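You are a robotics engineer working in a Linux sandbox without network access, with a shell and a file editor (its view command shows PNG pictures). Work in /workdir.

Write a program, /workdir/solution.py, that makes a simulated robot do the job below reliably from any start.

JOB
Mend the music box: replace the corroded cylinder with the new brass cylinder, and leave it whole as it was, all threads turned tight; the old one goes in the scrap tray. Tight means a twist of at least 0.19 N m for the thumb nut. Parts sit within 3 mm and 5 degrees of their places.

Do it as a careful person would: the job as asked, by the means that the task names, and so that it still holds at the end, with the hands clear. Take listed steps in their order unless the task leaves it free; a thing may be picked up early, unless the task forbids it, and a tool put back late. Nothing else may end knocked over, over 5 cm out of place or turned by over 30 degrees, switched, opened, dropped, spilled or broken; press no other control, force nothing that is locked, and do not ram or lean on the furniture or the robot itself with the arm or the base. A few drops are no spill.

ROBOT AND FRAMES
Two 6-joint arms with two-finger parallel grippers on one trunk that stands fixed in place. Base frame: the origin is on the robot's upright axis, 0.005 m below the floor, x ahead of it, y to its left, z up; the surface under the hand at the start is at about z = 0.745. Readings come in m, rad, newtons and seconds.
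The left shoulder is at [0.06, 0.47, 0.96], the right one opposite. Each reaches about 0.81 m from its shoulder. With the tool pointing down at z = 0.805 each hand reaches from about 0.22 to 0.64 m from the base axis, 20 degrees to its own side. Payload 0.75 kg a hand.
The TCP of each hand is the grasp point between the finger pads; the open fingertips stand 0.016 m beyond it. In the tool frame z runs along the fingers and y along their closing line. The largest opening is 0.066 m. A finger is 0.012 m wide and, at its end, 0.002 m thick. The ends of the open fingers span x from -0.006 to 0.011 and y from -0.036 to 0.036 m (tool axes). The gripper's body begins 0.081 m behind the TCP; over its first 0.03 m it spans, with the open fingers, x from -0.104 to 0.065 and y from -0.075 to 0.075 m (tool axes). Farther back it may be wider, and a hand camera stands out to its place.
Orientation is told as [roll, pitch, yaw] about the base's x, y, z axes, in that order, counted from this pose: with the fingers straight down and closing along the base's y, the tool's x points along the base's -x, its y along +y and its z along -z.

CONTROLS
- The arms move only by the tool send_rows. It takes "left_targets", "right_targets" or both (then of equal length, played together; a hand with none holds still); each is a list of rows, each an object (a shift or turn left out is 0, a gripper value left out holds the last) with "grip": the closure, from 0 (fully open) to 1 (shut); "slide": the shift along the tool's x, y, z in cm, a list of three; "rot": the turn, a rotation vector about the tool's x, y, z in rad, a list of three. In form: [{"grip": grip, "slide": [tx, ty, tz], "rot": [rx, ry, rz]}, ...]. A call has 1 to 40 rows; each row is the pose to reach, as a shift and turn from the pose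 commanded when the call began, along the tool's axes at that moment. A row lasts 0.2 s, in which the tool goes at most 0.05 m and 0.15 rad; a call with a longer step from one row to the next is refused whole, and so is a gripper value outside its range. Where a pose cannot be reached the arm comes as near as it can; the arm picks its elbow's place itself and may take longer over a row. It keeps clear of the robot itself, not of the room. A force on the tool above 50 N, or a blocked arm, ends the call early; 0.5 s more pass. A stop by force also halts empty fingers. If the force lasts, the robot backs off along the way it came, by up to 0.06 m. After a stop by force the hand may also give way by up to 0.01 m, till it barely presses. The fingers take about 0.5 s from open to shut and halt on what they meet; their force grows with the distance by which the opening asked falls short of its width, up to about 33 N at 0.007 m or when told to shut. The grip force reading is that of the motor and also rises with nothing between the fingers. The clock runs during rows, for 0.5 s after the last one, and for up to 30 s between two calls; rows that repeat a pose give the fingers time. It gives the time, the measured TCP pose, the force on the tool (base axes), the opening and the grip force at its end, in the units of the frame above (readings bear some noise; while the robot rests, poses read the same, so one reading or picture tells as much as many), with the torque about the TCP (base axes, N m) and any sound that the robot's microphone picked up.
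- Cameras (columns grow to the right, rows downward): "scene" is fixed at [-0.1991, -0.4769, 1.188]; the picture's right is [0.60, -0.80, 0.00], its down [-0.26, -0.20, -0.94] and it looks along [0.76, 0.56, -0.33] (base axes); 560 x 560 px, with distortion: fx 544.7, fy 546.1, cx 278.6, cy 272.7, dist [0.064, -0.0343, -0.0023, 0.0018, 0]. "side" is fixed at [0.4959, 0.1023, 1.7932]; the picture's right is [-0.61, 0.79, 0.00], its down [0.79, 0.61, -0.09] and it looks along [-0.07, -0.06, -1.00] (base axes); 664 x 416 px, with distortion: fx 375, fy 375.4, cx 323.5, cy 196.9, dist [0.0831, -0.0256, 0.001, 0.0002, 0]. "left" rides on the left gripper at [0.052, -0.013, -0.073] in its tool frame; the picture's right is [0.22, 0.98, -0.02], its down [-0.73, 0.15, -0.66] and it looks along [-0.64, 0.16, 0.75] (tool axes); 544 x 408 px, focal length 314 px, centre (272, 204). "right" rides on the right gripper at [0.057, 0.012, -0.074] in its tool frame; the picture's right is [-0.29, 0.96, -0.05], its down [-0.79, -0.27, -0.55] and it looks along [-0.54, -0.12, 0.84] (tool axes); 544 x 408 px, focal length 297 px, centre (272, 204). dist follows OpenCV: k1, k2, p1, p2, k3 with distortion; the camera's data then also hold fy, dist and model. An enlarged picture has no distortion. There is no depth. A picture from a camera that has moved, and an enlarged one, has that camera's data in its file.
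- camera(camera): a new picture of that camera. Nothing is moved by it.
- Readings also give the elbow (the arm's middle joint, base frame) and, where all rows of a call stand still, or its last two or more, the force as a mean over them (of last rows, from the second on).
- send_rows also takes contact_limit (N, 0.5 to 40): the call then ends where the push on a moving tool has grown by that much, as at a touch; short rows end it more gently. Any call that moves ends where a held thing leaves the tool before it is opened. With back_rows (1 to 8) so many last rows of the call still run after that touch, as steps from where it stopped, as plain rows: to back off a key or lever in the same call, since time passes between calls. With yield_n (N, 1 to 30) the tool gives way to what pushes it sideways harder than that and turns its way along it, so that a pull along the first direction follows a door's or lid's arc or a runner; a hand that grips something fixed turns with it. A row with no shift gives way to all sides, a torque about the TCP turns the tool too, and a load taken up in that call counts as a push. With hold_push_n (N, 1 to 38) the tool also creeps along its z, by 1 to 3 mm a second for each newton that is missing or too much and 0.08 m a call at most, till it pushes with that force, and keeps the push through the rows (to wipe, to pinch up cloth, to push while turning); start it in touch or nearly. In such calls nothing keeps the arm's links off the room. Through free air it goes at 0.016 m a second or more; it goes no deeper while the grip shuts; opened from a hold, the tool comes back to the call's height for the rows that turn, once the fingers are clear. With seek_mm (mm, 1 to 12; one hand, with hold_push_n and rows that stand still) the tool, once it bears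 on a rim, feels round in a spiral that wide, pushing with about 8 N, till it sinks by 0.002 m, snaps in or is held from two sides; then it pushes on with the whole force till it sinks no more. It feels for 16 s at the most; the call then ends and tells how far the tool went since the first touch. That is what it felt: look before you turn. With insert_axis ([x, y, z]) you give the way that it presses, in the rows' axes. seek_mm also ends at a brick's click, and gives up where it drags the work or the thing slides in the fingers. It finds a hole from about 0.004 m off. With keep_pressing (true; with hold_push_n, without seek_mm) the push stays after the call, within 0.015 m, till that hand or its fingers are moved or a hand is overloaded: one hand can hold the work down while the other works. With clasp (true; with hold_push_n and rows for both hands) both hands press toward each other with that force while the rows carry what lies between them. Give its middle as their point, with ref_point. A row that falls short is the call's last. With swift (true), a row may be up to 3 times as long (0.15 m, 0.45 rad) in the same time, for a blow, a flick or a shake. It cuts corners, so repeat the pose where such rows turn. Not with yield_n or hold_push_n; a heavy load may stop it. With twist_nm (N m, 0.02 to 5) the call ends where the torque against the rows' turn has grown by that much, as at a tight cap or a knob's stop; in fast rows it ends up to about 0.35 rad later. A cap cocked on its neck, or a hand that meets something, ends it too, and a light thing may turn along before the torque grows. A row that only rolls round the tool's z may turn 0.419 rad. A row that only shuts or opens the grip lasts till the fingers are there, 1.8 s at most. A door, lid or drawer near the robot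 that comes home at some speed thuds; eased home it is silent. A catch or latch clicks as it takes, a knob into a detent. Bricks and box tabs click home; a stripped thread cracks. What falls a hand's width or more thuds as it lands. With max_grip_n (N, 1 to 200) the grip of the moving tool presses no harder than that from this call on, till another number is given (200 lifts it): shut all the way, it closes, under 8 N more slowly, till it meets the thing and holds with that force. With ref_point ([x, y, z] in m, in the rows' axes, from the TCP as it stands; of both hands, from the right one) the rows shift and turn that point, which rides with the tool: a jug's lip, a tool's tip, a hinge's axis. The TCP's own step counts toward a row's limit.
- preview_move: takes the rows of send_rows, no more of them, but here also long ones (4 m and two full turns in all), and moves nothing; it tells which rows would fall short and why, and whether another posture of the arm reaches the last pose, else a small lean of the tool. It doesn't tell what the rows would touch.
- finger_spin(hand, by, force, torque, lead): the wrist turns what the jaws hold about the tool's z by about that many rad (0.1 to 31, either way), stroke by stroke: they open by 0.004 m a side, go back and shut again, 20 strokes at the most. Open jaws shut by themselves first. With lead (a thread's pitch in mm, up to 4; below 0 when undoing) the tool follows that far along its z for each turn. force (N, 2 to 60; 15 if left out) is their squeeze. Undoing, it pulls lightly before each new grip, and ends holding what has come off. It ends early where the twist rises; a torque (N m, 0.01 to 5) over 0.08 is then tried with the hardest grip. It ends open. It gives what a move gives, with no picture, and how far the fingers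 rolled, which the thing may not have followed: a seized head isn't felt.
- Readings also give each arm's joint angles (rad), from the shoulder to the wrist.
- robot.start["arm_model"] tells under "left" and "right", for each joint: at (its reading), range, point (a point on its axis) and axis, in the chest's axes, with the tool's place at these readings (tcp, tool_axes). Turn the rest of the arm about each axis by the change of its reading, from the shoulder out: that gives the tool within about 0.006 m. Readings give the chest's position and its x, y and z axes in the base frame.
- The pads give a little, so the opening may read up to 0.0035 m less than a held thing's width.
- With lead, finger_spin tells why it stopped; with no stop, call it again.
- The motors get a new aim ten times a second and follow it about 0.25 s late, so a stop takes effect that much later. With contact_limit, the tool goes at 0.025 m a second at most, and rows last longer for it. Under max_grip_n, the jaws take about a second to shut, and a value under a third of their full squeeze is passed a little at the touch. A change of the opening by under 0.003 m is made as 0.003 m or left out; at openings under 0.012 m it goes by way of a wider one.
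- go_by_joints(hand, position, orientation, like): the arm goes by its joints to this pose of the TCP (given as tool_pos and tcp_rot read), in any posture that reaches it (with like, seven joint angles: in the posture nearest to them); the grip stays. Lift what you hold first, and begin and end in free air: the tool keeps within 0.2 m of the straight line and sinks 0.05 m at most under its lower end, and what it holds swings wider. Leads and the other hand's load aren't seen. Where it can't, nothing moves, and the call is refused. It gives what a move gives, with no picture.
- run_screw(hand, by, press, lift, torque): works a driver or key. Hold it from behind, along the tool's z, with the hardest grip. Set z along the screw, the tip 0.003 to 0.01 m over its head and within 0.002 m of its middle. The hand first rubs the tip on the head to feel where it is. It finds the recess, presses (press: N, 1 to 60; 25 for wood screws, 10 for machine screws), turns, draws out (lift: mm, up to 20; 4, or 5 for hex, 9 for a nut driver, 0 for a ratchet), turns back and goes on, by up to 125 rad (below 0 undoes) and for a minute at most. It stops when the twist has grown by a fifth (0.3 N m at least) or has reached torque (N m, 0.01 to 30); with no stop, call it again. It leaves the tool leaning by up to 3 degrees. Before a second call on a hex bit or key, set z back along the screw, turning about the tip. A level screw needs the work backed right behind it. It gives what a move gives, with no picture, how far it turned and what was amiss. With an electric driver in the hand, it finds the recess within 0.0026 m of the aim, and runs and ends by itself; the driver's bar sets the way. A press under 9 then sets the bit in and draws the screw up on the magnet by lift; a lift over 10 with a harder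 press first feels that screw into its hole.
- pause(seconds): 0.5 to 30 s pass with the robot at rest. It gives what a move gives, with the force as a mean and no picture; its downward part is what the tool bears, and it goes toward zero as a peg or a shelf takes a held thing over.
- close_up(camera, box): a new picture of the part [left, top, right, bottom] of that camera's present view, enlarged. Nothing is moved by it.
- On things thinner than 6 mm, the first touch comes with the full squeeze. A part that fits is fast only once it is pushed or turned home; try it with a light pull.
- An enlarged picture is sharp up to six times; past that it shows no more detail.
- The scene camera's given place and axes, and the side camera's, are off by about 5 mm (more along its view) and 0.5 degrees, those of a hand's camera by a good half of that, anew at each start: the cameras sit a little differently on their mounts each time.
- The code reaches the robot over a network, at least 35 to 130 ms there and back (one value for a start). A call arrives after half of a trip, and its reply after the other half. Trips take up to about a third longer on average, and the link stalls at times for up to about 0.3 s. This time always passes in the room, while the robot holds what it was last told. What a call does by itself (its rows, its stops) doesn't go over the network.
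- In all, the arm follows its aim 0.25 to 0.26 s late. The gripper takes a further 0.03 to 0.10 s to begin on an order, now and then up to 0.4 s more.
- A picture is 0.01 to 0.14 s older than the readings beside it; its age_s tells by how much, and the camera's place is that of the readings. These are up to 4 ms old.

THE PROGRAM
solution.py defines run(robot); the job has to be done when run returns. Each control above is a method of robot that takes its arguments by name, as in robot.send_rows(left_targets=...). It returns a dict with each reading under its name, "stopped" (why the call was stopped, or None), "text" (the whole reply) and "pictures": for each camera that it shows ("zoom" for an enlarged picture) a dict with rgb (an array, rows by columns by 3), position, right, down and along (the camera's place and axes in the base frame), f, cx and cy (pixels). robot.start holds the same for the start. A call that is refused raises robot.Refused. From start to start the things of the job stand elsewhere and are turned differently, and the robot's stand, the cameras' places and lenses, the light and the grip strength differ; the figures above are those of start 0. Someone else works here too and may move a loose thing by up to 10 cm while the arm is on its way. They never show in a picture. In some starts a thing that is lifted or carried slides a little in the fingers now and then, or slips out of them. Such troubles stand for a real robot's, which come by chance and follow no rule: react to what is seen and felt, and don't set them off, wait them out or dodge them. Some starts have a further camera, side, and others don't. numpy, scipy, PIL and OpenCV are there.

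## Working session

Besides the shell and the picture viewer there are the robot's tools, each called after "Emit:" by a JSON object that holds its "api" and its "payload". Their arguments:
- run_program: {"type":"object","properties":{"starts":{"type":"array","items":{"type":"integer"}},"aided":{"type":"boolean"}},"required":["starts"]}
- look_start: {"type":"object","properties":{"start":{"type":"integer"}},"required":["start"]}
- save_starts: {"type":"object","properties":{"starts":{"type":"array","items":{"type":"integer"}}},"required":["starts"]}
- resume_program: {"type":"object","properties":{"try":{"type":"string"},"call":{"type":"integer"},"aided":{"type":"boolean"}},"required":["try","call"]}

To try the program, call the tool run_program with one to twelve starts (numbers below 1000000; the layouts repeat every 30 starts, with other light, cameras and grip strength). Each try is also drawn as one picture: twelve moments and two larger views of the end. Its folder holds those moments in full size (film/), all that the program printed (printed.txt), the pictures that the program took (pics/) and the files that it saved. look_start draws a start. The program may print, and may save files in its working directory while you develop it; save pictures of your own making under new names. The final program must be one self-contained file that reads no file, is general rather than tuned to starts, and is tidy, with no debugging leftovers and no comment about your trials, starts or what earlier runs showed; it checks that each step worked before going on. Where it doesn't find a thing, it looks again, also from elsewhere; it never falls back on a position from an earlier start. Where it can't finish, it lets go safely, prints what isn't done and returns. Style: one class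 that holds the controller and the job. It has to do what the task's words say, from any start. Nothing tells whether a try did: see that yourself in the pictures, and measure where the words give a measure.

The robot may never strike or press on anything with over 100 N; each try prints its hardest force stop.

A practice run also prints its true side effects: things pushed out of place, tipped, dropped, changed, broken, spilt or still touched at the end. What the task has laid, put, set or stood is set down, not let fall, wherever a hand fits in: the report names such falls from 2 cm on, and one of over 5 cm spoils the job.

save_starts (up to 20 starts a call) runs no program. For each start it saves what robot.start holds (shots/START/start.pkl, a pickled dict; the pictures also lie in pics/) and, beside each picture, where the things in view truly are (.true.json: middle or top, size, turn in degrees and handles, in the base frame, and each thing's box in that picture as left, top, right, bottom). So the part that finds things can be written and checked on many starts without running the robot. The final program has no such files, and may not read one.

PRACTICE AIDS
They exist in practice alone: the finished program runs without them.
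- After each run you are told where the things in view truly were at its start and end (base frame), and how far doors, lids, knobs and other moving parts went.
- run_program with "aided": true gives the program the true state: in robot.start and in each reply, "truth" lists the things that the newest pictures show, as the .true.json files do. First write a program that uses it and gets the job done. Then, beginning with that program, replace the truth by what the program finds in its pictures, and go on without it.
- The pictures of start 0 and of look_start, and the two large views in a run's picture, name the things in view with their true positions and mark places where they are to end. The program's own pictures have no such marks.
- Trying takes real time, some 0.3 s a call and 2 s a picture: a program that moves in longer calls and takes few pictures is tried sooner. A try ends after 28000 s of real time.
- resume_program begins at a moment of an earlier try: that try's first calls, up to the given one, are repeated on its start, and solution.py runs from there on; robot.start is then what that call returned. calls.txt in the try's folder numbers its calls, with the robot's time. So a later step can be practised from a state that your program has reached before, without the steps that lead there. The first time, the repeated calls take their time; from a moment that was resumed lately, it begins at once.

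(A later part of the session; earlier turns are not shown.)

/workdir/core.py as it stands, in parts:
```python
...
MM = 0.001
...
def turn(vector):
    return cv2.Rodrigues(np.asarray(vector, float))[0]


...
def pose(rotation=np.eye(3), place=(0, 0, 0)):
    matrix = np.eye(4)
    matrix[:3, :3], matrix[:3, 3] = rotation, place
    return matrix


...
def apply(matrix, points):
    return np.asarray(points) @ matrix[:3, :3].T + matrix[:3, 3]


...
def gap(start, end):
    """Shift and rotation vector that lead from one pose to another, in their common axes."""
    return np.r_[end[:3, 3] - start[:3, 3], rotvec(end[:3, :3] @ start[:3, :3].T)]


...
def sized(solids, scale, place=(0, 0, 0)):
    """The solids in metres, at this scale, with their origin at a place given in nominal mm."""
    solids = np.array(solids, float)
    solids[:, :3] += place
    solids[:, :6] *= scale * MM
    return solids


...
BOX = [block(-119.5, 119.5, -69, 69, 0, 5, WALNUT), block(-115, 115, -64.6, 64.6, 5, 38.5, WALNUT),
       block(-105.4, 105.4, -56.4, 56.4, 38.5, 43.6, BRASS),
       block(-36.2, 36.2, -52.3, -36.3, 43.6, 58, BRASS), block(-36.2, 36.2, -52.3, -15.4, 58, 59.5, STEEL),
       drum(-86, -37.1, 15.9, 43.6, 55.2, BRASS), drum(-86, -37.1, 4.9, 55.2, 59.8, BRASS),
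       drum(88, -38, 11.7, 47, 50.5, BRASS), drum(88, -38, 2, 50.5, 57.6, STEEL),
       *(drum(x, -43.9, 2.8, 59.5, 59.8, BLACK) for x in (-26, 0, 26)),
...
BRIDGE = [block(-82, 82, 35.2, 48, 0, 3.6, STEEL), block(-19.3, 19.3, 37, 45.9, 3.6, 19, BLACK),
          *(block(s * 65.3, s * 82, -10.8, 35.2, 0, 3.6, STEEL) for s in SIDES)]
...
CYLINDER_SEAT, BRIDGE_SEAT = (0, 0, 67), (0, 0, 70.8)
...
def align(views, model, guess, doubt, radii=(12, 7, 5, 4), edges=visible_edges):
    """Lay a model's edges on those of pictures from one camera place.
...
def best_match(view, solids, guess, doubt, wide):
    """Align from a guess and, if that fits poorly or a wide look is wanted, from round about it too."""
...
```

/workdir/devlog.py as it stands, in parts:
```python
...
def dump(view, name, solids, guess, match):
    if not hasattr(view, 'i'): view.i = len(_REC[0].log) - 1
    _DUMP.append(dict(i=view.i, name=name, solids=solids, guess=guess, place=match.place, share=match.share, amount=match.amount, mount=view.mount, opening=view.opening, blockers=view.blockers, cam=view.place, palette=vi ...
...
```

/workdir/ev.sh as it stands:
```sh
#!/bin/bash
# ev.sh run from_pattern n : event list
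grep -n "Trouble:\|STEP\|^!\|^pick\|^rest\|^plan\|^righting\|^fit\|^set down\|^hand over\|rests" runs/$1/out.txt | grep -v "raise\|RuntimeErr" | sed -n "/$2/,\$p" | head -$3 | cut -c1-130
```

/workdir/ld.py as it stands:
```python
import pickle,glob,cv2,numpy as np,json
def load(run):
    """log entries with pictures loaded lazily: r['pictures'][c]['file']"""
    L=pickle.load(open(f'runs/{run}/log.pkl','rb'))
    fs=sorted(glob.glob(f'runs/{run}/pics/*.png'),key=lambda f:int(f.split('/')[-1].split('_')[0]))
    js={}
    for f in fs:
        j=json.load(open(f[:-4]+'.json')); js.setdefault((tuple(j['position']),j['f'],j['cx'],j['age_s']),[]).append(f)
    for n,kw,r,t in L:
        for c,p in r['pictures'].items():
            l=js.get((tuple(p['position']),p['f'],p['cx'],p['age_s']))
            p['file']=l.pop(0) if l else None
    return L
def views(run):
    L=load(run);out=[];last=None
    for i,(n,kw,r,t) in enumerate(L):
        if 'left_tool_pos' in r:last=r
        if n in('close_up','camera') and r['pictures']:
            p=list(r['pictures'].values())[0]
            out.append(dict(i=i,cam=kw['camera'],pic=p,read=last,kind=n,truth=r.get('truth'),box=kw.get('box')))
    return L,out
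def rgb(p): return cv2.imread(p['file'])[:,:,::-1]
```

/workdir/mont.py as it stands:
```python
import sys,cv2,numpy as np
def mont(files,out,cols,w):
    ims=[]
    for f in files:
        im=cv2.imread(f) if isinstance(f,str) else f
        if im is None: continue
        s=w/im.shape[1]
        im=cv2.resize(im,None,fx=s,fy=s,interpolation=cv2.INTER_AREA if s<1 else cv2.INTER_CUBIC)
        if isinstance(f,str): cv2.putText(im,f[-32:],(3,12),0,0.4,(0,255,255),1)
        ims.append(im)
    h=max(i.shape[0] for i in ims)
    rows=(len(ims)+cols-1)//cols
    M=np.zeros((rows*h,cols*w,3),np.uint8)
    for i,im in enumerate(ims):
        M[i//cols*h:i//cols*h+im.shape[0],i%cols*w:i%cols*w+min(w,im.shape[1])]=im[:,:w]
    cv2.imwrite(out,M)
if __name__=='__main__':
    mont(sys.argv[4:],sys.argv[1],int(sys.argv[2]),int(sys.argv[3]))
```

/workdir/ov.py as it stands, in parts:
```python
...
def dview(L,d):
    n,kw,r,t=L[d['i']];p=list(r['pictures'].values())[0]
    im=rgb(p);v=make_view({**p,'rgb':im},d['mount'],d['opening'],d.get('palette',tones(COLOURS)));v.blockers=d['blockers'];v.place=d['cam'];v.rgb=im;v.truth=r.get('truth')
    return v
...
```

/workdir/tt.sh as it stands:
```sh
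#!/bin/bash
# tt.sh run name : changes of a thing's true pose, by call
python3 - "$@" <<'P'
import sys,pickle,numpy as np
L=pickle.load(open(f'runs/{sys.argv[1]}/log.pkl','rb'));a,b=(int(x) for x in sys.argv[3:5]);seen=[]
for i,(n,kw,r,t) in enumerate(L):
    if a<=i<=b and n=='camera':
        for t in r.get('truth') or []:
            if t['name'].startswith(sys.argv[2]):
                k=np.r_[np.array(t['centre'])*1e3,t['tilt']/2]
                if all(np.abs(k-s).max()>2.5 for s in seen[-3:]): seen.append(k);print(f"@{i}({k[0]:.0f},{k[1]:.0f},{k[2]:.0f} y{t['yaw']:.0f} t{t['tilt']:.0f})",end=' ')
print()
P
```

```bash
cd /workdir && grep -n "learn left\|mount\|STEP\|Trouble:\|TEXT\|is_in\|peck\|see bridge\|see brass\|see left\|see right" runs/022_start162/out.txt | grep -v raise | awk -F: '$1>530 && $1<925' | cut -c1-150; python3 ov.py 022_start162 v/a.png 2 700 list | awk '$1>1255 && $1<1275' | head -20
```

```text
534:   learn left q 0.58 n 151 [-0.2 -0.5 -0.5|-0.4 0.3 0.0] chi 1.6 [ 0.5044  0.1509  0.7315 -0.1855  0.9337] 
535:   see brass cylinder q 0.60 n 59 [0.0 -0.1 -0.1|0.0 0.3 -0.0]
536:   peck brass cylinder 0 [0.1 -0.3 0.2|-0.1 0.2 -0.1]
538:   learn left q 0.63 n 400 [-0.2 0.1 -0.9|-0.0 -0.2 0.1] chi 1.4 [ 0.5037  0.1512  0.7319 -0.1849  0.9326] 
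539:   see brass cylinder q 0.62 n 67 [0.6 0.2 0.7|0.0 -0.1 -0.1]
540:   is_in brass cylinder True [0.6 0.2 0.7|0.0 -0.1 -0.1]
542:   see bridge q 0.69 n 161 [0.3 0.9 1.5|-0.3 0.2 -0.1]
543:   is_in bridge False [369.7 276.5 732.4|-0.9 -0.0 87.5]
544:STEP put_in bridge @ 804
548:   see bridge q 0.69 n 139 [-0.4 -0.4 0.3|0.1 -0.1 -0.1]
550:   see bridge q 0.69 n 128 [-0.4 -0.1 -0.7|-0.0 0.1 -0.0]
554:   see bridge q 0.67 n 47 [-0.1 -0.2 0.2|-0.7 -0.1 0.1]
557:   learn left q 0.68 n 251 [1.1 0.1 0.4|0.1 -0.2 -0.5] chi 0.8 [ 0.5045  0.1511  0.7318 -0.1937  0.9329] 
558:   see bridge q 0.69 n 47 [0.1 -0.0 0.7|0.0 -0.3 -0.2]
560:   learn left q 0.67 n 232 [0.3 0.0 0.3|0.2 -0.2 0.1] chi 0.7 [ 0.5045  0.1509  0.7317 -0.1934  0.933 ] 
561:   see bridge q 0.70 n 49 [0.1 0.0 0.1|-0.0 -0.1 0.1]
576:   learn left q 0.63 n 186 [0.5 0.6 -0.2|0.2 -0.4 0.1] chi 1.0 [ 0.5046  0.1513  0.7316 -0.1936  0.933 ] 
577:   see bridge q 0.69 n 53 [-0.0 -0.4 0.4|-1.0 0.1 -0.3]
578:   peck bridge 0 [0.4 -0.9 -0.2|-1.1 -0.2 -0.2]
580:   learn left q 0.63 n 547 [-0.5 -0.2 -0.7|0.6 0.1 0.3] chi 1.9 [ 0.504   0.1499  0.7317 -0.1886  0.9324] 
581:   see bridge q 0.72 n 145 [0.4 0.4 0.8|-1.4 0.2 -0.1]
582:   is_in bridge True [0.4 0.4 0.8|-1.4 0.2 -0.1]
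584:   see left thumb nut q 0.65 n 39 [0.2 0.1 0.6|-0.0 0.0 0.0]
585:STEP fasten left thumb nut @ 854
587:   learn left q 0.60 n 510 [-0.2 1.9 -0.5|0.9 0.0 0.1] chi 2.6 [ 0.5037  0.1497  0.7315 -0.1856  0.9322] 
588:   see bridge q 0.73 n 154 [0.2 0.6 0.1|-0.5 0.1 -0.2]
592:   see left thumb nut q 0.64 n 38 [-0.6 0.0 -0.0|0.0 -0.0 0.0]
594:   see left thumb nut q 0.63 n 38 [0.1 0.2 0.2|-0.0 0.0 -0.0]
598:   see left thumb nut q 0.61 n 28 [0.3 0.3 -0.6|-0.0 0.3 -0.0]
600:Trouble: INJECTED slip
637:   see left thumb nut q 0.64 n 38 [0.6 -0.2 0.1|0.0 0.0 -0.0]
639:   see left thumb nut q 0.66 n 40 [-0.2 -0.9 0.7|-0.0 0.0 -0.0]
640:STEP fasten left thumb nut @ 899
642:   learn left q 0.56 n 448 [-0.2 1.6 -0.5|1.2 -0.1 -0.1] chi 3.5 [ 0.503   0.1488  0.7313 -0.1854  0.9321] 
643:   see bridge q 0.72 n 160 [0.4 0.7 0.2|-0.4 0.3 -0.1]
647:   see left thumb nut q 0.64 n 37 [-1.3 0.5 -1.0|-0.0 -0.0 0.0]
649:   see left thumb nut q 0.64 n 39 [-0.1 0.1 -0.1|-0.0 0.0 0.0]
653:   see left thumb nut q 0.60 n 29 [0.9 0.2 -0.2|-0.7 -0.2 -0.0]
656:   learn left q 0.55 n 245 [-0.5 2.7 0.4|0.9 0.3 -0.0] chi 2.3 [ 0.5032  0.1502  0.7315 -0.1878  0.932 ] 
657:   see left thumb nut q 0.50 n 19 [-0.1 -0.1 0.4|0.1 -0.6 0.0]
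659:   learn left q 0.59 n 244 [-0.1 0.7 0.3|-0.0 0.4 -0.1] chi 1.7 [ 0.5039  0.1508  0.7319 -0.1901  0.9318] 
660:   see left thumb nut q 0.54 n 23 [0.0 -0.0 0.1|0.2 -0.1 -0.0]
668:   learn left q 0.58 n 240 [-0.5 0.1 -0.1|-0.1 0.5 -0.1] chi 1.7 [ 0.5041  0.1509  0.7323 -0.1914  0.9316] 
669:   see left thumb nut q 0.60 n 25 [-0.1 -0.0 0.2|0.1 -0.5 0.0]
670:   peck left thumb nut 0 [-0.5 0.1 3.6|0.0 -0.5 0.3]
673:   learn left q 0.58 n 187 [-2.1 -2.8 -0.6|-1.1 0.3 -1.0] chi 2.6 [ 0.5026  0.1499  0.7328 -0.2087  0.9315] 
674:   see left thumb nut q 0.60 n 33 [-0.1 -0.0 0.2|0.0 -0.0 -0.0]
676:   learn left q 0.57 n 209 [0.1 -1.5 0.2|-1.0 -0.1 0.5] chi 2.5 [ 0.5026  0.1499  0.7329 -0.2022  0.9316] 
677:   see left thumb nut q 0.63 n 37 [0.0 0.0 -0.0|-0.0 0.0 -0.0]
701:   learn left q 0.53 n 196 [-0.1 -0.5 -0.4|-0.4 -0.1 0.3] chi 1.4 [ 0.5025  0.1499  0.733  -0.1976  0.9316] 
702:   see left thumb nut q 0.63 n 37 [0.1 0.0 -0.2|-0.0 0.0 -0.0]
726:   learn left q 0.56 n 191 [0.8 0.2 -0.3|-0.2 -0.4 0.2] chi 1.6 [ 0.5028  0.1504  0.7328 -0.1941  0.9317] 
727:   see left thumb nut q 0.63 n 37 [0.2 0.0 -0.4|-0.0 0.0 -0.0]
751:   learn left q 0.49 n 182 [-0.6 0.6 -1.0|0.2 0.0 -0.1] chi 1.3 [ 0.5023  0.1507  0.7328 -0.1958  0.9318] 
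752:   see left thumb nut q 0.63 n 37 [0.1 0.1 -0.2|-0.0 0.0 -0.0]
776:   learn left q 0.53 n 195 [-0.5 0.3 -1.9|0.5 0.1 -0.2] chi 2.4 [ 0.5019  0.1503  0.7327 -0.1992  0.9319] 
777:   see left thumb nut q 0.61 n 36 [0.2 0.1 -0.1|-0.0 0.0 -0.0]
801:   learn left q 0.49 n 176 [-1.2 1.8 -1.9|1.0 -0.4 -0.1] chi 3.8 [ 0.5002  0.151   0.7324 -0.199   0.932 ] 
802:   see left thumb nut q 0.63 n 37 [1.0 0.6 -0.6|-0.0 -0.1 -0.0]
826:   learn left q 0.53 n 178 [0.1 1.7 -1.9|1.0 -0.2 0.3] chi 3.2 [ 0.5     0.1512  0.7321 -0.1918  0.9321] 
827:   see left thumb nut q 0.57 n 34 [0.3 0.1 -0.3|-0.0 0.0 -0.0]
851:   learn left q 0.53 n 177 [-0.1 2.0 -2.3|1.3 -0.1 -0.1] chi 3.8 [ 0.4998  0.1513  0.7318 -0.1917  0.9322] 
852:   see left thumb nut q 0.51 n 30 [0.3 0.1 -0.1|-0.0 0.0 -0.0]
874:   learn left q 0.44 n 229 [0.8 0.7 -0.3|0.6 0.2 0.1] chi 1.7 [ 0.5006  0.151   0.7318 -0.1905  0.932 ] 
875:   see left thumb nut q 0.38 n 21 [-0.1 0.7 -3.5|-0.0 -0.0 0.0]
886:   learn left q 0.52 n 296 [-0.8 1.0 0.4|-0.3 0.3 0.6] chi 1.8 [ 0.5006  0.1523  0.7323 -0.1803  0.9318] 
887:   see left thumb nut q 0.60 n 33 [-0.0 -0.0 0.2|-0.0 -0.0 0.0]
896:   learn left q 0.56 n 478 [-0.4 0.2 0.0|-0.1 0.3 0.1] chi 1.0 [ 0.5007  0.1527  0.7325 -0.1794  0.9317] 
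897:   see left thumb nut q 0.59 n 31 [-0.6 0.1 0.3|-0.2 -0.2 0.0]
898:   is_in left thumb nut True [-0.6 0.1 -0.1|-0.2 -0.2 0.0]
900:   see right thumb nut q 0.65 n 38 [-2.6 -1.3 1.1|0.0 -0.0 -0.0]
901:STEP fasten right thumb nut @ 1203
903:   learn left q 0.49 n 406 [-0.2 0.3 -0.8|1.6 -0.6 0.4] chi 4.9 [ 0.4986  0.1499  0.7324 -0.1717  0.9314] 
904:   see bridge q 0.72 n 137 [0.7 1.0 -0.2|0.0 -0.2 -0.2]
908:   see right thumb nut q 0.63 n 38 [-0.0 0.5 0.3|0.0 -0.0 -0.0]
910:   see right thumb nut q 0.64 n 41 [-0.4 0.1 -0.0|-0.0 -0.0 -0.0]
914:   see right thumb nut q 0.59 n 31 [0.2 0.1 0.3|-0.1 -0.3 -0.0]
917:   learn left q 0.53 n 177 [0.6 1.4 -0.1|2.4 -0.0 1.6] chi 6.5 [ 0.4991  0.147   0.7322 -0.146   0.9315] 
918:   see right thumb nut q 0.60 n 32 [0.1 0.1 -0.2|0.1 0.3 -0.0]
921:Trouble: the music box isn't where it wasTraceback (most recent call last):
  File "/workdir/ov.py", line 30, in <module>
    else: mont([over(L,D,int(i),guess=False) for i in sys.argv[5:]],sys.argv[2],int(sys.argv[3]),int(sys.argv[4]))
                         ~~~^^^
ValueError: invalid literal for int() with base 10: 'list'
```

```bash
cd /workdir && cat ov.py ld.py p3.py
```

```text
"""ov.py run out cols w idx...   overlay of dumped alignments (idx = call numbers); 'list' lists them"""
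import sys,pickle
from core import *
from ld import *
from mont import mont
def dview(L,d):
    n,kw,r,t=L[d['i']];p=list(r['pictures'].values())[0]
    im=rgb(p);v=make_view({**p,'rgb':im},d['mount'],d['opening'],d.get('palette',tones(COLOURS)));v.blockers=d['blockers'];v.place=d['cam'];v.rgb=im;v.truth=r.get('truth')
    return v
def draw(im,v,solids,place,col,s):
    pts=visible_edges(v,place,solids)[0]
    for x,y in project(v,apply(place,pts)): cv2.circle(im,(int((x+.5)*s*4),int((y+.5)*s*4)),4,col,-1,cv2.LINE_AA,2)
def over(L,D,i,s=2,guess=True):
    im=None;txt=str(i)
    for d in D:
        if d['i']!=i: continue
        v=dview(L,d)
        if im is None: im=cv2.resize(v.rgb[:,:,::-1],None,fx=s,fy=s,interpolation=cv2.INTER_CUBIC)
        if guess: draw(im,v,d['solids'],d['guess'],(0,0,255),s)
        draw(im,v,d['solids'],d['place'],(0,255,0) if d['name']=='box' else (255,255,0),s)
        txt+=' %s %.2f/%d'%(d['name'][:6],d['share'],d['amount'])
    if im is None:
        im=cv2.resize(rgb(list(L[i][2]['pictures'].values())[0])[:,:,::-1],None,fx=s,fy=s)
    cv2.putText(im,txt,(5,25),0,0.8,(0,255,255),2)
    return im
if __name__=='__main__':
    run=sys.argv[1];L=load(run);D=pickle.load(open(f'runs/{run}/dump.pkl','rb'))
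    if sys.argv[2]=='list':
        print(' '.join('%d:%s%.2f'%(d['i'],d['name'][:3],d['share']) for d in D if d['i']>=0 and d['name']!='box'))
    else: mont([over(L,D,int(i),guess=False) for i in sys.argv[5:]],sys.argv[2],int(sys.argv[3]),int(sys.argv[4]))
import pickle,glob,cv2,numpy as np,json
def load(run):
    """log entries with pictures loaded lazily: r['pictures'][c]['file']"""
    L=pickle.load(open(f'runs/{run}/log.pkl','rb'))
    fs=sorted(glob.glob(f'runs/{run}/pics/*.png'),key=lambda f:int(f.split('/')[-1].split('_')[0]))
    js={}
    for f in fs:
        j=json.load(open(f[:-4]+'.json')); js.setdefault((tuple(j['position']),j['f'],j['cx'],j['age_s']),[]).append(f)
    for n,kw,r,t in L:
        for c,p in r['pictures'].items():
            l=js.get((tuple(p['position']),p['f'],p['cx'],p['age_s']))
            p['file']=l.pop(0) if l else None
    return L
def views(run):
    L=load(run);out=[];last=None
    for i,(n,kw,r,t) in enumerate(L):
        if 'left_tool_pos' in r:last=r
        if n in('close_up','camera') and r['pictures']:
            p=list(r['pictures'].values())[0]
            out.append(dict(i=i,cam=kw['camera'],pic=p,read=last,kind=n,truth=r.get('truth'),box=kw.get('box')))
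    return L,out
def rgb(p): return cv2.imread(p['file'])[:,:,::-1]
from ov import *
np.set_printoptions(precision=1,suppress=True,linewidth=200)
run=sys.argv[1];a,b=int(sys.argv[2]),int(sys.argv[3]);off=np.array(eval(sys.argv[4]))*MM
L=load(run);D=[d for d in pickle.load(open(f'runs/{run}/dump.pkl','rb')) if a<=d['i']<=b and d['name']=='box']
for d in D[::2]:
    v=dview(L,d);S=d['solids'].copy();n=len(BOX)+3;S[n:n+4,:3]+=off;k=S[0,3]/.1195;tip=np.array([-71,27,89.8])*k*MM
    m=best_match(v,S,d['guess'],[0.015]*3+[0.05,0.05,0.08],True)
    m2=align([v],S,d['guess'],[0.005]*3+[0.01,0.01,0.03])
    print(d['i'],'%.2f n%d'%(d['share'],d['amount']),np.degrees(gap(np.eye(4),inv(d['guess'])@d['place'])[3:]),'| %.2f'%m.share,(apply(inv(d['place'])@m.place,tip)-tip)*1e3,'| %.2f'%m2.share,(apply(inv(d['place'])@m2.place,tip)-tip)*1e3)
```

```bash
cd /workdir && export OMP_NUM_THREADS=1 OPENBLAS_NUM_THREADS=1 && cat > q1.py <<'P'
from ov import *
np.set_printoptions(precision=1,suppress=True,linewidth=200)
run=sys.argv[1];a,b=int(sys.argv[2]),int(sys.argv[3])
L=load(run);D=[d for d in pickle.load(open(f'runs/{run}/dump.pkl','rb')) if a<=d['i']<=b and d['name']=='box']
def F(e): return '[%.1f %.1f %.1f|%.1f %.1f %.1f]' % (*e[:3] * 1e3, *np.degrees(e[3:]))
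rng=np.random.default_rng(0)
for d in D:
    v=dview(L,d);S=d['solids'];n=len(BOX)
    out=[]
    for name,SS in (('all',S),('bare',S[:n+3])):
        ms=[align([v],SS,d['guess']@pose(turn(rng.normal(size=3)*0.02),rng.normal(size=3)*0.002),[0.015]*3+[0.05,0.05,0.08]) for _ in range(8)]
        m=max(ms,key=lambda m:m.share)
        out.append('%s %.2f %s'%(name,m.share,F(gap(np.eye(4),inv(d['guess'])@m.place))))
    print(d['i'],L[d['i']][1]['camera'],'%.2f'%d['share'],F(gap(np.eye(4),inv(d['guess'])@d['place'])),*out)
P
python3 q1.py 022_start162 1190 1270
```

```text
1198 left 0.56 [-0.4 0.1 -0.5|-0.1 0.3 0.1] all 0.56 [-0.4 0.1 -0.5|-0.1 0.3 0.1] bare 0.61 [-0.4 0.0 -0.5|-0.5 0.3 0.1]
1206 left 0.49 [-0.2 0.3 -1.0|1.6 -0.6 0.4] all 0.50 [-0.2 0.3 -1.0|1.5 -0.6 0.4] bare 0.58 [0.0 0.1 -1.1|-0.1 -0.4 0.2]
1221 left 0.53 [0.7 1.5 -0.1|2.4 -0.0 1.6] all 0.58 [8.2 -1.8 -11.0|-1.8 -0.6 -1.3] bare 0.58 [0.5 3.5 0.3|-0.0 0.2 -0.3]
1223 left 0.48 [-0.2 5.0 0.8|2.9 -0.3 -0.3] all 0.48 [-0.1 5.1 0.7|2.9 -0.4 -0.3] bare 0.56 [-0.2 5.8 0.3|-0.1 0.2 -1.6]
1250 right 0.59 [2.4 2.0 0.4|-0.2 -0.0 0.2] all 0.59 [2.3 1.8 0.4|-0.4 0.1 0.2] bare 0.57 [2.5 2.4 0.5|0.1 -0.1 0.2]
1253 right 0.59 [0.2 0.8 0.1|0.5 0.0 0.1] all 0.59 [0.2 0.8 0.0|0.5 0.0 0.0] bare 0.59 [0.9 1.1 -0.4|0.5 0.0 0.0]
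1257 right 0.64 [-0.8 -0.5 -0.2|-0.4 0.1 0.3] all 0.65 [-0.8 -0.5 -0.2|-0.4 0.1 0.3] bare 0.65 [-0.7 -0.1 -0.0|0.0 0.1 0.3]
1262 left 0.48 [-0.9 -0.4 -0.1|0.9 0.0 -0.2] all 0.53 [-1.3 -0.7 0.1|-0.1 0.2 -0.3] bare 0.60 [-1.4 -0.7 0.2|-0.5 0.2 -0.2]
1265 left 0.45 [0.5 -0.1 -2.0|1.8 -0.4 0.2] all 0.45 [0.5 -0.2 -2.1|1.8 -0.4 0.1] bare 0.56 [1.1 -0.2 -1.4|-0.8 -0.6 -0.0]
```

```bash
cd /workdir && export OMP_NUM_THREADS=1 OPENBLAS_NUM_THREADS=1 && python3 - <<'P'
from ov import *
L=load('022_start162');D=pickle.load(open('runs/022_start162/dump.pkl','rb'))
print([(d['i'],L[d['i']][1]['camera'][0],round(d['share'],2)) for d in D if d['name']=='box' and (d['i']<80 or 840<d['i']<910 or 1190<d['i']<1270)])
P
```

```text
[(42, 'r', np.float64(0.65)), (45, 'r', np.float64(0.65)), (49, 'r', np.float64(0.65)), (54, 'l', np.float64(0.69)), (57, 'l', np.float64(0.64)), (60, 'l', np.float64(0.63)), (842, 'l', np.float64(0.63)), (850, 'l', np.float64(0.63)), (857, 'l', np.float64(0.6)), (902, 'l', np.float64(0.56)), (1198, 'l', np.float64(0.56)), (1206, 'l', np.float64(0.49)), (1221, 'l', np.float64(0.53)), (1223, 'l', np.float64(0.48)), (1250, 'r', np.float64(0.59)), (1253, 'r', np.float64(0.59)), (1257, 'r', np.float64(0.64)), (1262, 'l', np.float64(0.48)), (1265, 'l', np.float64(0.45))]
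```

```bash
cd /workdir && export OMP_NUM_THREADS=1 OPENBLAS_NUM_THREADS=1 && cat > q2.py <<'P'
"""box fit error at the stud, judged by a threaded nut: bridge as in the run / nominal / as blocker"""
from ov import *
np.set_printoptions(precision=2,suppress=True,linewidth=200)
n=len(BOX);ALL=[]
for run in sys.argv[1:]:
    L=load(run);D=pickle.load(open(f'runs/{run}/dump.pkl','rb'))
    first=[int(l.split('@')[1]) for l in open(f'runs/{run}/out.txt') if l.startswith('STEP fasten')]
    if not first: continue
    pairs=[(a,b) for a,b in zip(D,D[1:]) if a['name']=='box' and b['i']==a['i'] and 'nut' in b['name'] and a['i']>first[0] and 0.03<a['opening']<0.05]
    R=[]
    for d,e in pairs[::2]:
        v=dview(L,d);S=d['solids'];k=S[0,3]/.1195;side=-1 if 'left' in e['name'] else 1
        rest=S[n+7:];mine=np.sign(rest[:,0])==side
        if not mine.any(): continue
        nut=rest[mine];base=np.r_[S[:n+3],rest[~mine]];br=S[n+3:n+7];nom=sized(BRIDGE,k,BRIDGE_SEAT)
        ve=dview(L,e);mn=align([ve],e['solids'],e['place'],[2*MM,2*MM,0.5*MM]+[0.002]*3)
        head=apply(mn.place,[0,0,0.02*k]);row=[]
        for SS,bl in ((np.r_[base,br],[]),(np.r_[base,nom],[]),(base,[nom]),(np.r_[S[:n],rest[~mine]],[nom,S[n:n+3]])):
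            v.blockers=d['blockers']+[(b,d['place']) for b in [nut]+bl]
            m=best_match(v,SS,d['guess'],[0.015]*3+[0.05,0.05,0.08],False)
            eye=inv(m.place)[:3,3];h=apply(inv(m.place),head);z=nut[1,2]+nut[1,5]
            h=eye+(h-eye)*(z-eye[2])/(h[2]-eye[2])
            row.append([*(h[:2]-np.array([side*71,27])*k*MM)*1e3,m.share,m.amount])
        R.append(row)
    R=np.array(R);ALL.append(R)
    print(run,len(R),' | '.join('rms %.2f q %.2f/%.2f n %d'%(np.sqrt((R[:,j,:2]**2).sum(1).mean()),R[:,j,2].mean(),R[:,j,2].min(),R[:,j,3].min()) for j in range(R.shape[1])),flush=True)
R=np.concatenate(ALL);print([np.sqrt((R[:,j,:2]**2).sum(1).mean()).round(2) for j in range(R.shape[1])],R[:,:,:2].mean(0).ravel())
P
(python3 q2.py 022_start150 022_start156 022_start157 022_start162 022_start163 022_start164 022_start166 022_start167 022_start168 > /tmp/a.txt &  python3 q2.py 020_start121 020_start122 020_start123 020_start124 020_start128 020_start129 020_start130 020_start131 020_start132 020_start135 020_start139 > /tmp/b.txt; wait; cat /tmp/a.txt /tmp/b.txt)
```

```text
022_start150 16 rms 1.18 q 0.54/0.51 n 125 | rms 0.46 q 0.54/0.49 n 134 | rms 0.55 q 0.58/0.51 n 73 | rms 0.70 q 0.59/0.52 n 59
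022_start156 17 rms 0.88 q 0.59/0.58 n 119 | rms 0.96 q 0.58/0.56 n 122 | rms 0.78 q 0.62/0.61 n 92 | rms 0.63 q 0.65/0.60 n 77
022_start157 17 rms 0.94 q 0.61/0.54 n 101 | rms 1.22 q 0.59/0.54 n 101 | rms 1.15 q 0.64/0.56 n 67 | rms 1.32 q 0.66/0.57 n 56
022_start162 6 rms 2.21 q 0.56/0.41 n 159 | rms 1.20 q 0.60/0.57 n 164 | rms 0.98 q 0.65/0.61 n 62 | rms 1.91 q 0.70/0.66 n 44
022_start163 19 rms 1.15 q 0.62/0.59 n 174 | rms 0.79 q 0.61/0.57 n 179 | rms 0.68 q 0.64/0.61 n 109 | rms 0.64 q 0.64/0.60 n 90
022_start164 18 rms 1.99 q 0.59/0.48 n 96 | rms 1.56 q 0.60/0.53 n 102 | rms 1.62 q 0.61/0.42 n 19 | rms 1.53 q 0.62/0.49 n 7
022_start166 14 rms 1.47 q 0.57/0.49 n 126 | rms 1.21 q 0.61/0.56 n 141 | rms 0.95 q 0.61/0.59 n 82 | rms 1.13 q 0.63/0.58 n 63
022_start167 16 rms 1.14 q 0.61/0.55 n 120 | rms 1.32 q 0.60/0.53 n 118 | rms 1.27 q 0.61/0.57 n 58 | rms 0.82 q 0.61/0.53 n 38
022_start168 13 rms 0.66 q 0.61/0.57 n 206 | rms 0.72 q 0.61/0.56 n 207 | rms 0.93 q 0.62/0.58 n 123 | rms 0.76 q 0.64/0.60 n 97
[np.float64(1.31), np.float64(1.1), np.float64(1.05), np.float64(1.06)] [ 0.79  0.19  0.37  0.08  0.32 -0.16  0.1  -0.06]
020_start122 14 rms 0.98 q 0.60/0.55 n 207 | rms 0.85 q 0.60/0.55 n 208 | rms 0.99 q 0.61/0.53 n 138 | rms 1.06 q 0.63/0.56 n 111
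020_start123 13 rms 0.99 q 0.59/0.54 n 133 | rms 1.02 q 0.58/0.55 n 133 | rms 0.95 q 0.62/0.58 n 88 | rms 0.96 q 0.63/0.59 n 66
020_start124 19 rms 1.64 q 0.59/0.45 n 77 | rms 1.33 q 0.61/0.50 n 86 | rms 0.60 q 0.65/0.61 n 52 | rms 4.55 q 0.63/0.49 n 36
020_start128 12 rms 1.42 q 0.58/0.51 n 135 | rms 1.36 q 0.58/0.51 n 143 | rms 1.18 q 0.61/0.55 n 93 | rms 1.07 q 0.65/0.56 n 66
020_start129 16 rms 1.09 q 0.60/0.56 n 131 | rms 1.02 q 0.61/0.57 n 133 | rms 0.79 q 0.63/0.60 n 73 | rms 0.77 q 0.66/0.62 n 55
020_start130 13 rms 0.97 q 0.57/0.54 n 107 | rms 0.92 q 0.57/0.53 n 107 | rms 1.18 q 0.59/0.50 n 56 | rms 1.37 q 0.60/0.50 n 42
020_start131 15 rms 0.84 q 0.60/0.55 n 148 | rms 0.75 q 0.60/0.55 n 147 | rms 0.90 q 0.61/0.58 n 83 | rms 0.88 q 0.62/0.58 n 73
020_start132 14 rms 1.22 q 0.63/0.58 n 187 | rms 1.49 q 0.62/0.58 n 184 | rms 1.09 q 0.68/0.58 n 69 | rms 1.25 q 0.72/0.57 n 46
020_start135 15 rms 1.15 q 0.59/0.55 n 192 | rms 1.13 q 0.59/0.56 n 193 | rms 1.08 q 0.62/0.58 n 137 | rms 1.02 q 0.64/0.61 n 108
020_start139 13 rms 1.06 q 0.50/0.45 n 129 | rms 0.85 q 0.51/0.45 n 129 | rms 1.08 q 0.55/0.50 n 79 | rms 0.91 q 0.58/0.54 n 67
[np.float64(1.17), np.float64(1.1), np.float64(0.98), np.float64(1.92)] [ 0.55  0.04  0.44  0.01  0.05 -0.21 -0.06 -0.01]
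```

```bash
cd /workdir && grep -n "learn\|STEP\|Trouble:\|TEXT\|is_in\|peck\|see bridge\|see left\|plan\|settle" runs/022_start164/out.txt | grep -v raise | sed -n '/STEP put_in bridge/,$p' | head -90 | cut -c1-150
```

```text
585:STEP put_in bridge @ 832
586:plan bridge ["3.3 ['right a0 w8 spin 0 lean -0.2']"]
589:   see bridge q 0.69 n 116 [-1.3 0.8 -0.2|-0.2 0.0 -0.1]
591:   see bridge q 0.68 n 113 [-1.0 -0.0 0.5|-0.4 -0.1 0.0]
592:   settle 2 [2.1 -0.0 -2.7|0.2 0.2 -0.0] -> [-0.5 -0.5 0.2|0.1 0.4 -0.1]
595:   see bridge q 0.69 n 82 [0.2 -0.6 0.2|-1.1 -0.1 0.0]
598:   learn right q 0.66 n 243 [-1.1 0.6 1.1|0.1 0.1 0.1] chi 1.6 [ 0.4652 -0.1071  0.7367 -1.4504  1.0098] 
599:   see bridge q 0.69 n 91 [-0.5 0.3 0.7|1.5 1.1 0.1]
601:   learn right q 0.67 n 213 [-0.5 0.7 0.5|0.3 0.2 0.1] chi 1.3 [ 0.4653 -0.1068  0.7366 -1.4477  1.0102] 
602:   see bridge q 0.70 n 111 [-0.2 0.1 0.1|0.5 0.2 0.0]
603:   settle 1 [1.0 0.9 0.8|-0.1 0.3 -0.1] -> [-0.0 0.3 1.3|-0.1 0.2 0.0]
615:   learn right q 0.69 n 203 [-0.4 0.5 -0.1|-0.1 0.3 -0.1] chi 0.8 [ 0.4659 -0.1067  0.7365 -1.4476  1.0102] 
616:   see bridge q 0.72 n 112 [-0.1 -0.0 0.1|-0.0 0.5 0.1]
617:   peck bridge 0 [-1.1 0.3 1.6|0.5 0.7 -0.1]
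619:   learn right q 0.61 n 340 [1.4 -2.4 0.6|-0.6 -0.2 -0.5] chi 1.5 [ 0.4649 -0.1078  0.7361 -1.4554  1.0109] 
620:   see bridge q 0.68 n 138 [0.3 0.4 -0.4|0.4 0.2 0.1]
621:   is_in bridge True [0.3 0.4 -0.4|0.4 0.2 0.1]
623:   see left thumb nut q 0.64 n 41 [-1.5 1.2 -0.3|0.0 -0.1 -0.0]
624:STEP fasten left thumb nut @ 873
626:   learn right q 0.63 n 358 [1.0 -1.3 0.5|-0.7 -0.4 -0.0] chi 1.8 [ 0.4649 -0.1078  0.736  -1.4553  1.0114] 
627:   see bridge q 0.67 n 135 [0.4 0.1 -0.0|0.1 -0.1 -0.0]
628:plan left thumb nut ["4.0 ['right a0 w25 spin 0 lean 0.3']"]
631:   see left thumb nut q 0.62 n 39 [0.3 0.8 0.7|-0.0 -0.0 0.0]
633:   see left thumb nut q 0.65 n 42 [-0.4 -0.4 -0.6|0.0 -0.1 0.0]
634:   settle 3 [1.3 -0.6 -4.5|-0.1 -0.4 0.0] -> [-0.2 -0.3 0.0|0.0 -0.1 0.1]
637:   see left thumb nut q 0.56 n 29 [0.0 0.2 -0.1|0.5 -0.6 -0.0]
639:Trouble: INJECTED slip
676:   see left thumb nut q 0.65 n 52 [-0.9 -0.1 0.2|0.1 -0.0 0.0]
678:   see left thumb nut q 0.66 n 52 [0.3 0.2 -0.2|0.0 -0.0 0.0]
679:STEP fasten left thumb nut @ 920
681:   learn right q 0.62 n 352 [0.6 -1.0 0.3|-0.6 -0.4 0.1] chi 1.9 [ 0.4651 -0.1074  0.736  -1.4526  1.0116] 
682:   see bridge q 0.65 n 136 [0.3 -0.1 -0.4|0.4 -0.3 0.0]
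683:plan left thumb nut ['inf []']
693:   see left thumb nut q 0.64 n 51 [-2.4 -1.4 -1.1|0.1 -0.0 0.0]
695:   see left thumb nut q 0.62 n 46 [0.2 0.4 0.3|0.1 -0.0 0.0]
696:   settle 5 [0.6 1.2 -4.1|0.1 -0.1 -0.2] -> [-0.4 -0.8 -0.0|0.3 0.3 0.2]
699:   see left thumb nut q 0.54 n 33 [-0.4 -0.0 -0.1|1.0 -0.9 -0.0]
703:   see left thumb nut q 0.59 n 35 [0.1 -0.0 0.1|-0.1 0.4 -0.0]
721:   see left thumb nut q 0.67 n 44 [1.1 -0.8 -0.7|0.2 0.6 -0.0]
723:   see left thumb nut q 0.77 n 38 [-2.0 1.4 0.2|-0.1 0.0 -0.0]
724:STEP fasten left thumb nut @ 998
726:   learn right q 0.60 n 342 [0.9 -1.0 0.6|-0.7 -0.6 -0.1] chi 2.6 [ 0.4655 -0.1069  0.7359 -1.4532  1.0121] 
727:   see bridge q 0.65 n 132 [0.5 0.0 -0.1|0.1 -0.0 -0.1]
728:plan left thumb nut ['inf []']
738:   see left thumb nut q 0.60 n 38 [-1.2 0.3 -1.9|-0.0 -0.1 0.0]
740:   see left thumb nut q 0.65 n 41 [-0.4 0.2 -0.4|-0.0 -0.0 -0.0]
741:   settle 6 [-0.1 0.7 -5.3|0.3 0.3 -0.3] -> [-0.6 0.3 -1.4|0.6 0.1 -0.0]
744:   see left thumb nut q 0.65 n 36 [0.5 -0.4 0.8|-0.6 0.0 -0.0]
748:   see left thumb nut q 0.62 n 34 [0.1 0.1 0.8|0.7 0.2 -0.0]
758:   see left thumb nut q 0.66 n 42 [2.5 -0.2 -2.5|0.1 -0.0 -0.0]
759:STEP fasten left thumb nut @ 1058
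761:   learn right q 0.60 n 337 [1.1 -1.6 0.6|-0.8 -1.0 -0.2] chi 3.5 [ 0.4655 -0.1059  0.7358 -1.4544  1.0127] 
762:   see bridge q 0.65 n 131 [0.9 -0.1 -0.2|0.0 0.0 0.1]
763:plan left thumb nut ["3.9 ['right a0 w25 spin 0 lean 0.3']"]
766:   see left thumb nut q 0.65 n 42 [0.6 -0.4 -0.3|0.0 -0.0 -0.0]
768:   see left thumb nut q 0.67 n 45 [0.1 -0.0 -0.4|-0.0 -0.0 0.0]
769:   settle 2 [-0.3 0.1 -3.8|0.1 0.1 -0.1] -> [0.5 0.3 0.5|0.3 -0.2 0.0]
772:   see left thumb nut q 0.61 n 32 [0.6 -0.1 -0.4|-0.2 -0.2 -0.0]
775:   learn right q 0.57 n 141 [0.5 1.0 0.3|0.2 -1.9 -0.9] chi 5.4 [ 0.4664 -0.1033  0.7351 -1.4611  1.0121] 
776:   see left thumb nut q 0.61 n 32 [-0.1 0.0 0.3|-0.3 -0.3 0.0]
778:   learn right q 0.60 n 125 [3.3 1.2 -0.9|1.5 -2.0 -1.0] chi 6.3 [ 0.4661 -0.104   0.7342 -1.4677  1.0118] 
779:   see left thumb nut q 0.61 n 32 [0.1 0.0 0.0|0.1 -0.1 0.0]
780:   settle 5 [-0.1 -0.7 0.9|-0.1 -0.0 -0.3] -> [0.4 0.3 -0.5|0.1 -0.3 -0.4]
787:   learn right q 0.59 n 120 [2.7 1.2 -0.8|1.4 -1.9 -0.8] chi 5.8 [ 0.4657 -0.1044  0.7333 -1.4707  1.0115] 
788:   see left thumb nut q 0.60 n 31 [-0.0 -0.0 -0.0|-0.1 0.1 -0.0]
789:   peck left thumb nut 0 [-1.0 2.4 16.3|0.7 0.6 -0.3]
791:   learn right q 0.59 n 130 [1.6 1.9 -0.9|1.6 -1.7 -0.5] chi 5.5 [ 0.4657 -0.1039  0.7325 -1.469   1.0113] 
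792:   see left thumb nut q 0.61 n 33 [-0.1 -0.0 0.1|-0.1 -0.0 -0.0]
793:   settle 7 [0.7 1.7 2.3|0.2 0.0 -0.0] -> [-0.6 0.2 -1.2|0.0 0.3 0.1]
801:   learn right q 0.60 n 123 [2.5 1.5 -0.5|1.6 -1.8 -0.8] chi 5.6 [ 0.4655 -0.1041  0.7317 -1.4718  1.0111] 
802:   see left thumb nut q 0.60 n 32 [-0.0 -0.0 0.0|-0.1 0.1 -0.0]
803:   peck left thumb nut 1 [-1.3 1.5 16.4|0.8 0.4 0.1]
805:   learn right q 0.58 n 124 [2.2 1.9 -0.5|1.6 -1.7 -0.7] chi 5.3 [ 0.4656 -0.1042  0.7311 -1.4724  1.0108] 
806:   see left thumb nut q 0.62 n 33 [-0.0 0.0 0.0|0.0 0.0 0.0]
807:   settle 6 [-0.1 0.2 2.6|-0.2 0.2 0.2] -> [0.3 0.6 -0.4|0.1 -0.2 0.2]
814:   learn right q 0.59 n 123 [1.9 1.9 -1.0|1.6 -1.5 -0.4] chi 5.0 [ 0.4655 -0.1042  0.7304 -1.4714  1.0107] 
815:   see left thumb nut q 0.61 n 33 [-0.0 0.0 0.0|0.0 0.1 0.0]
816:   peck left thumb nut 2 [-0.6 0.4 16.6|0.2 0.4 -0.3]
818:   learn right q 0.58 n 127 [1.8 1.6 -0.9|1.7 -1.5 -0.6] chi 5.1 [ 0.4652 -0.1042  0.7298 -1.473   1.0105] 
819:   see left thumb nut q 0.62 n 34 [0.0 -0.0 0.0|-0.1 0.0 -0.0]
820:   settle 2 [0.7 1.0 1.7|0.3 0.2 -0.1] -> [-0.0 0.0 -0.1|0.0 0.3 -0.3]
827:   learn right q 0.60 n 122 [2.1 1.6 -0.7|1.6 -1.5 -0.6] chi 4.8 [ 0.465  -0.1044  0.7293 -1.4748  1.0103] 
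828:   see left thumb nut q 0.61 n 32 [-0.1 0.0 0.0|-0.0 0.1 0.0]
829:!  peck left thumb nut 3 [-0.9 2.2 16.4|0.6 0.6 0.1]
831:   learn right q 0.58 n 125 [1.9 2.0 -0.9|1.5 -1.4 -0.4] chi 4.6 [ 0.4651 -0.1045  0.7288 -1.473   1.0101] 
832:   see left thumb nut q 0.61 n 32 [-0.0 -0.0 0.1|-0.0 0.1 0.0]
833:   settle 4 [0.1 1.6 1.2|0.3 -0.1 0.1] -> [0.2 0.3 1.1|0.1 0.2 0.1]
839:   learn right q 0.59 n 121 [1.5 1.3 -0.8|1.4 -1.3 -0.5] chi 4.3 [ 0.4648 -0.1045  0.7283 -1.4738  1.01  ] 
840:   see left thumb nut q 0.60 n 32 [0.0 -0.0 -0.0|0.0 0.2 0.0]
841:!  peck left thumb nut 4 [-1.8 0.7 16.7|0.5 0.2 0.3]
```

```bash
cd /workdir && ./ev.sh 022_start151 "STEP put_in bridge" 70; ./tt.sh 022_start151 thumb 900 3000; ./tt.sh 022_start151 music 0 3000; grep -n -A6 "def box_solids" src_ctx8a/c_ctrl.py
```

```text
@901(393,-71,809 y31 t130) @901(392,-182,819 y-10 t0) 
@6(390,-132,777 y-105 t0) @15(674,-68,863 y-87 t0) @872(366,-107,777 y-92 t0) 
142:    def box_solids(self, without=None):
143-        return np.concatenate([sized(BOX, self.scale)] + [
144-            sized(part.model, self.scale, part.seat + Z * part.pose[2, 3] / self.scale / MM)
145-            for part in self.things if part.seated and part is not without])
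146-
147-    def surroundings(self, without=None):
148-        """Solids and pose of the box and of all else that is known to stand on the table."""
```

```bash
cd /workdir && ./ev.sh 022_start151 "STEP" 50; ./tt.sh 022_start151 thumb 0 900
```

```text
57:STEP take_off left thumb nut @ 116
150:righting left thumb nut 0.6 right a0 w26 spin 0 lean 0.2
151:pick left thumb nut
162:rest left thumb nut [480.0 -315.0 731.3|0.0 0.0 19.8]
163:set down left thumb nut
164:Trouble: INJECTED slip
165:!  @ 291 take_off left thumb nut
195:!  search left thumb nut @ 296
202:!  make out left  0.37 [360.0 -52.2 794.1|8.1 58.2 -23.6]
206:!  make out left  0.50 [389.0 -50.8 823.5|-152.2 4.4 83.1]
210:!  make out left  0.02 [552.8 -203.7 764.0|-3.0 62.8 1.7]
221:!  make out left  1.38 [401.7 -205.4 810.7|0.5 -2.9 0.0]
225:!  make out left  0.14 [367.6 -599.0 736.8|85.5 71.6 -72.0]
229:!  make out left  0.32 [647.2 -177.9 724.3|-3.6 63.6 1.4]
238:!  make out left  0.29 [375.5 -87.3 841.6|108.0 67.2 -53.4]
242:!  make out left  0.63 [378.2 -38.3 803.8|-92.8 -4.5 122.5]
244:Trouble: the left arm can't reach
245:!  @ 411 take_off left thumb nut
277:!  search left thumb nut @ 416
284:!  make out left  0.49 [380.2 -57.9 812.5|-74.3 70.2 69.8]
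288:!  make out left  0.43 [398.1 -27.3 830.3|96.3 87.8 -66.4]
292:!  make out left  0.50 [595.6 -166.6 775.9|2.6 73.3 5.2]
303:!  make out left  0.03 [439.5 -620.9 750.7|86.7 71.9 -71.6]
307:!  make out left  1.60 [401.2 -204.8 810.8|1.2 -2.2 0.0]
311:!  make out left  0.22 [622.5 -165.8 782.5|-163.9 0.7 71.9]
320:!  make out left  0.56 [375.4 -76.5 806.7|99.6 -22.4 -144.4]
324:!  make out left  0.67 [370.0 -51.4 806.4|-40.2 52.3 57.6]
328:!  make out left  0.57 [331.2 -417.0 796.8|-140.6 3.8 109.0]
329:Trouble: the left thumb nut isn't to be found
330:!  @ 537 take_off left thumb nut
342:!  search left thumb nut @ 542
349:!  make out left  0.67 [434.4 -89.1 818.7|-136.7 32.4 94.9]
353:!  make out left  0.41 [384.2 -54.5 811.0|-71.8 71.1 68.4]
357:!  make out left  0.56 [389.5 -48.3 810.6|-48.9 55.2 58.1]
368:!  make out left  0.15 [377.2 -596.5 753.0|83.6 69.7 -73.5]
372:!  make out left  0.06 [524.7 -657.5 733.5|-56.6 67.0 66.3]
376:!  make out left  1.47 [401.7 -205.3 811.0|1.1 -2.9 0.0]
385:!  make out left  0.60 [352.2 -29.0 778.0|22.3 86.9 -22.8]
389:!  make out left  0.34 [365.4 -75.9 812.0|4.2 87.3 -18.8]
391:Trouble: the left arm can't reach
392:!  @ 657 take_off left thumb nut
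424:!  search left thumb nut @ 662
431:!  make out left  0.46 [376.7 -66.1 823.4|-68.3 64.7 73.4]
435:!  make out left  0.62 [417.1 -91.4 808.6|-50.3 75.3 53.1]
439:!  make out left  0.38 [373.8 -88.2 812.7|-49.5 63.4 70.0]
450:!  make out left  0.07 [381.1 -617.6 755.0|-63.0 94.2 63.0]
454:!  make out left  0.05 [446.3 -613.8 732.3|88.1 69.1 -70.4]
458:!  make out left  1.49 [401.6 -205.3 811.3|1.4 -2.4 0.0]
467:!  make out left  0.81 [365.3 -83.8 799.1|-42.7 61.0 73.5]
471:!  make out left  0.41 [377.6 -60.7 809.7|-52.2 79.7 51.4]
@6(436,-68,819 y46 t0) @6(397,-211,819 y-23 t0) @169(436,-68,822 y169 t0) @218(434,-68,825 y140 t0) @288(434,-69,852 y-95 t0) @288(397,-211,819 y-23 t0) @299(424,-103,808 y17 t133) @872(393,-71,809 y31 t130) @872(392,-182,819 y-10 t0) 
```

```bash
cd /workdir && export OMP_NUM_THREADS=1 OPENBLAS_NUM_THREADS=1 && ./ev.sh 022_start151 "search left thumb nut @ 662" 60 | grep -v "make out left  0.[0-5]" | head -30; python3 - <<'P'
from ov import *
L=load('022_start151')
print([i for i in range(288,330) if L[i][0]=='camera'])
P
```

```text
424:!  search left thumb nut @ 662
435:!  make out left  0.62 [417.1 -91.4 808.6|-50.3 75.3 53.1]
458:!  make out left  1.49 [401.6 -205.3 811.3|1.4 -2.4 0.0]
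467:!  make out left  0.81 [365.3 -83.8 799.1|-42.7 61.0 73.5]
475:!  make out left  0.62 [401.5 -10.2 780.4|91.3 67.8 -68.1]
476:Trouble: the left thumb nut isn't to be found
477:!  @ 778 take_off left thumb nut
489:!  search left thumb nut @ 783
496:!  make out left  0.75 [393.7 -54.4 821.4|-45.1 51.1 59.5]
502:!  make out left  0.77 [421.8 -92.9 819.2|-40.2 57.0 74.1]
507:STEP take_off left thumb nut @ 814
514:righting left thumb nut 58.7 left a0 w26 spin 0 lean 0.7
515:pick left thumb nut
522:Trouble: the fingers missed the left thumb nut
523:!  @ 863 take_off left thumb nut
541:!  search left thumb nut @ 869
567:!  make out left  0.77 [622.5 -236.6 785.6|159.0 2.1 -77.1]
595:Trouble: the left thumb nut isn't to be found
596:!  @ 1002 take_off left thumb nut
608:!  search left thumb nut @ 1008
660:Trouble: the left thumb nut isn't to be found
661:!  @ 1142 take_off left thumb nut
673:!  search left thumb nut @ 1147
703:!  make out left  0.63 [623.8 -235.0 786.9|159.3 1.8 -77.3]
727:Trouble: the left thumb nut isn't to be found
728:!  @ 1280 take_off left thumb nut
740:!  search left thumb nut @ 1285
[288, 299, 303, 306, 310, 314, 318, 322, 327]
```

```bash
cd /workdir && export OMP_NUM_THREADS=1 OPENBLAS_NUM_THREADS=1 && python3 ov.py 022_start151 v/a.png 2 700 299 303 306 310; sed -n 507,524p runs/022_start151/out.txt | cut -c1-200
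```

```text
STEP take_off left thumb nut @ 814
   T music(388,-132,777 y-105 t0) brass(330,-380,766 y-94 t0) beari(408,-137,815 y-105 t0) thumb(424,-103,808 y17 t133) thumb(397,-211,819 y-23 t0) corro(388,-132,800 y-105 t2)
   T music(388,-132,777 y-105 t0) brass(330,-380,766 y-94 t0) beari(408,-137,815 y-105 t0) thumb(424,-103,808 y17 t133) thumb(397,-211,819 y-23 t0) corro(388,-132,800 y-105 t2)
   T music(388,-132,777 y-105 t0) brass(330,-380,766 y-94 t0) beari(408,-137,815 y-105 t0) thumb(424,-103,808 y17 t133) thumb(397,-211,819 y-23 t0) corro(388,-132,800 y-105 t2)
   T music(388,-132,777 y-105 t0) brass(330,-380,766 y-94 t0) beari(408,-137,815 y-105 t0) thumb(424,-103,808 y17 t133) thumb(397,-211,819 y-23 t0) corro(388,-132,800 y-105 t2)
   T music(388,-132,777 y-105 t0) brass(330,-380,766 y-94 t0) beari(408,-137,815 y-105 t0) thumb(424,-103,808 y17 t133) thumb(397,-211,819 y-23 t0) corro(388,-132,800 y-105 t2)
   T music(388,-132,777 y-105 t0) brass(330,-380,766 y-94 t0) beari(408,-137,815 y-105 t0) thumb(424,-103,808 y17 t133) thumb(397,-211,819 y-23 t0) corro(388,-132,800 y-105 t2)
righting left thumb nut 58.7 left a0 w26 spin 0 lean 0.7
pick left thumb nut
   T music(388,-132,777 y-105 t0) brass(330,-380,766 y-94 t0) beari(408,-137,815 y-105 t0) thumb(424,-103,808 y17 t133) thumb(397,-211,819 y-23 t0) corro(388,-132,800 y-105 t2)
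   see left thumb nut q 0.42 n 10 [4.1 2.0 2.6|0.2 -0.6 -0.4]
   T music(388,-132,777 y-105 t0) brass(330,-380,766 y-94 t0) beari(408,-137,815 y-105 t0) thumb(425,-103,808 y15 t136) thumb(397,-211,819 y-23 t0) corro(388,-132,800 y-105 t23)
   see left thumb nut q 0.42 n 10 [0.2 -0.1 0.0|-0.0 0.0 0.0]
   settle 19 [-9.8 0.0 -18.3|1.3 0.8 -1.0] -> [-7.5 4.1 -17.0|2.1 1.5 -1.3]
   grip 4.0 of 26.5
Trouble: the fingers missed the left thumb nut
!  @ 863 take_off left thumb nut
Traceback (most recent call last):
```

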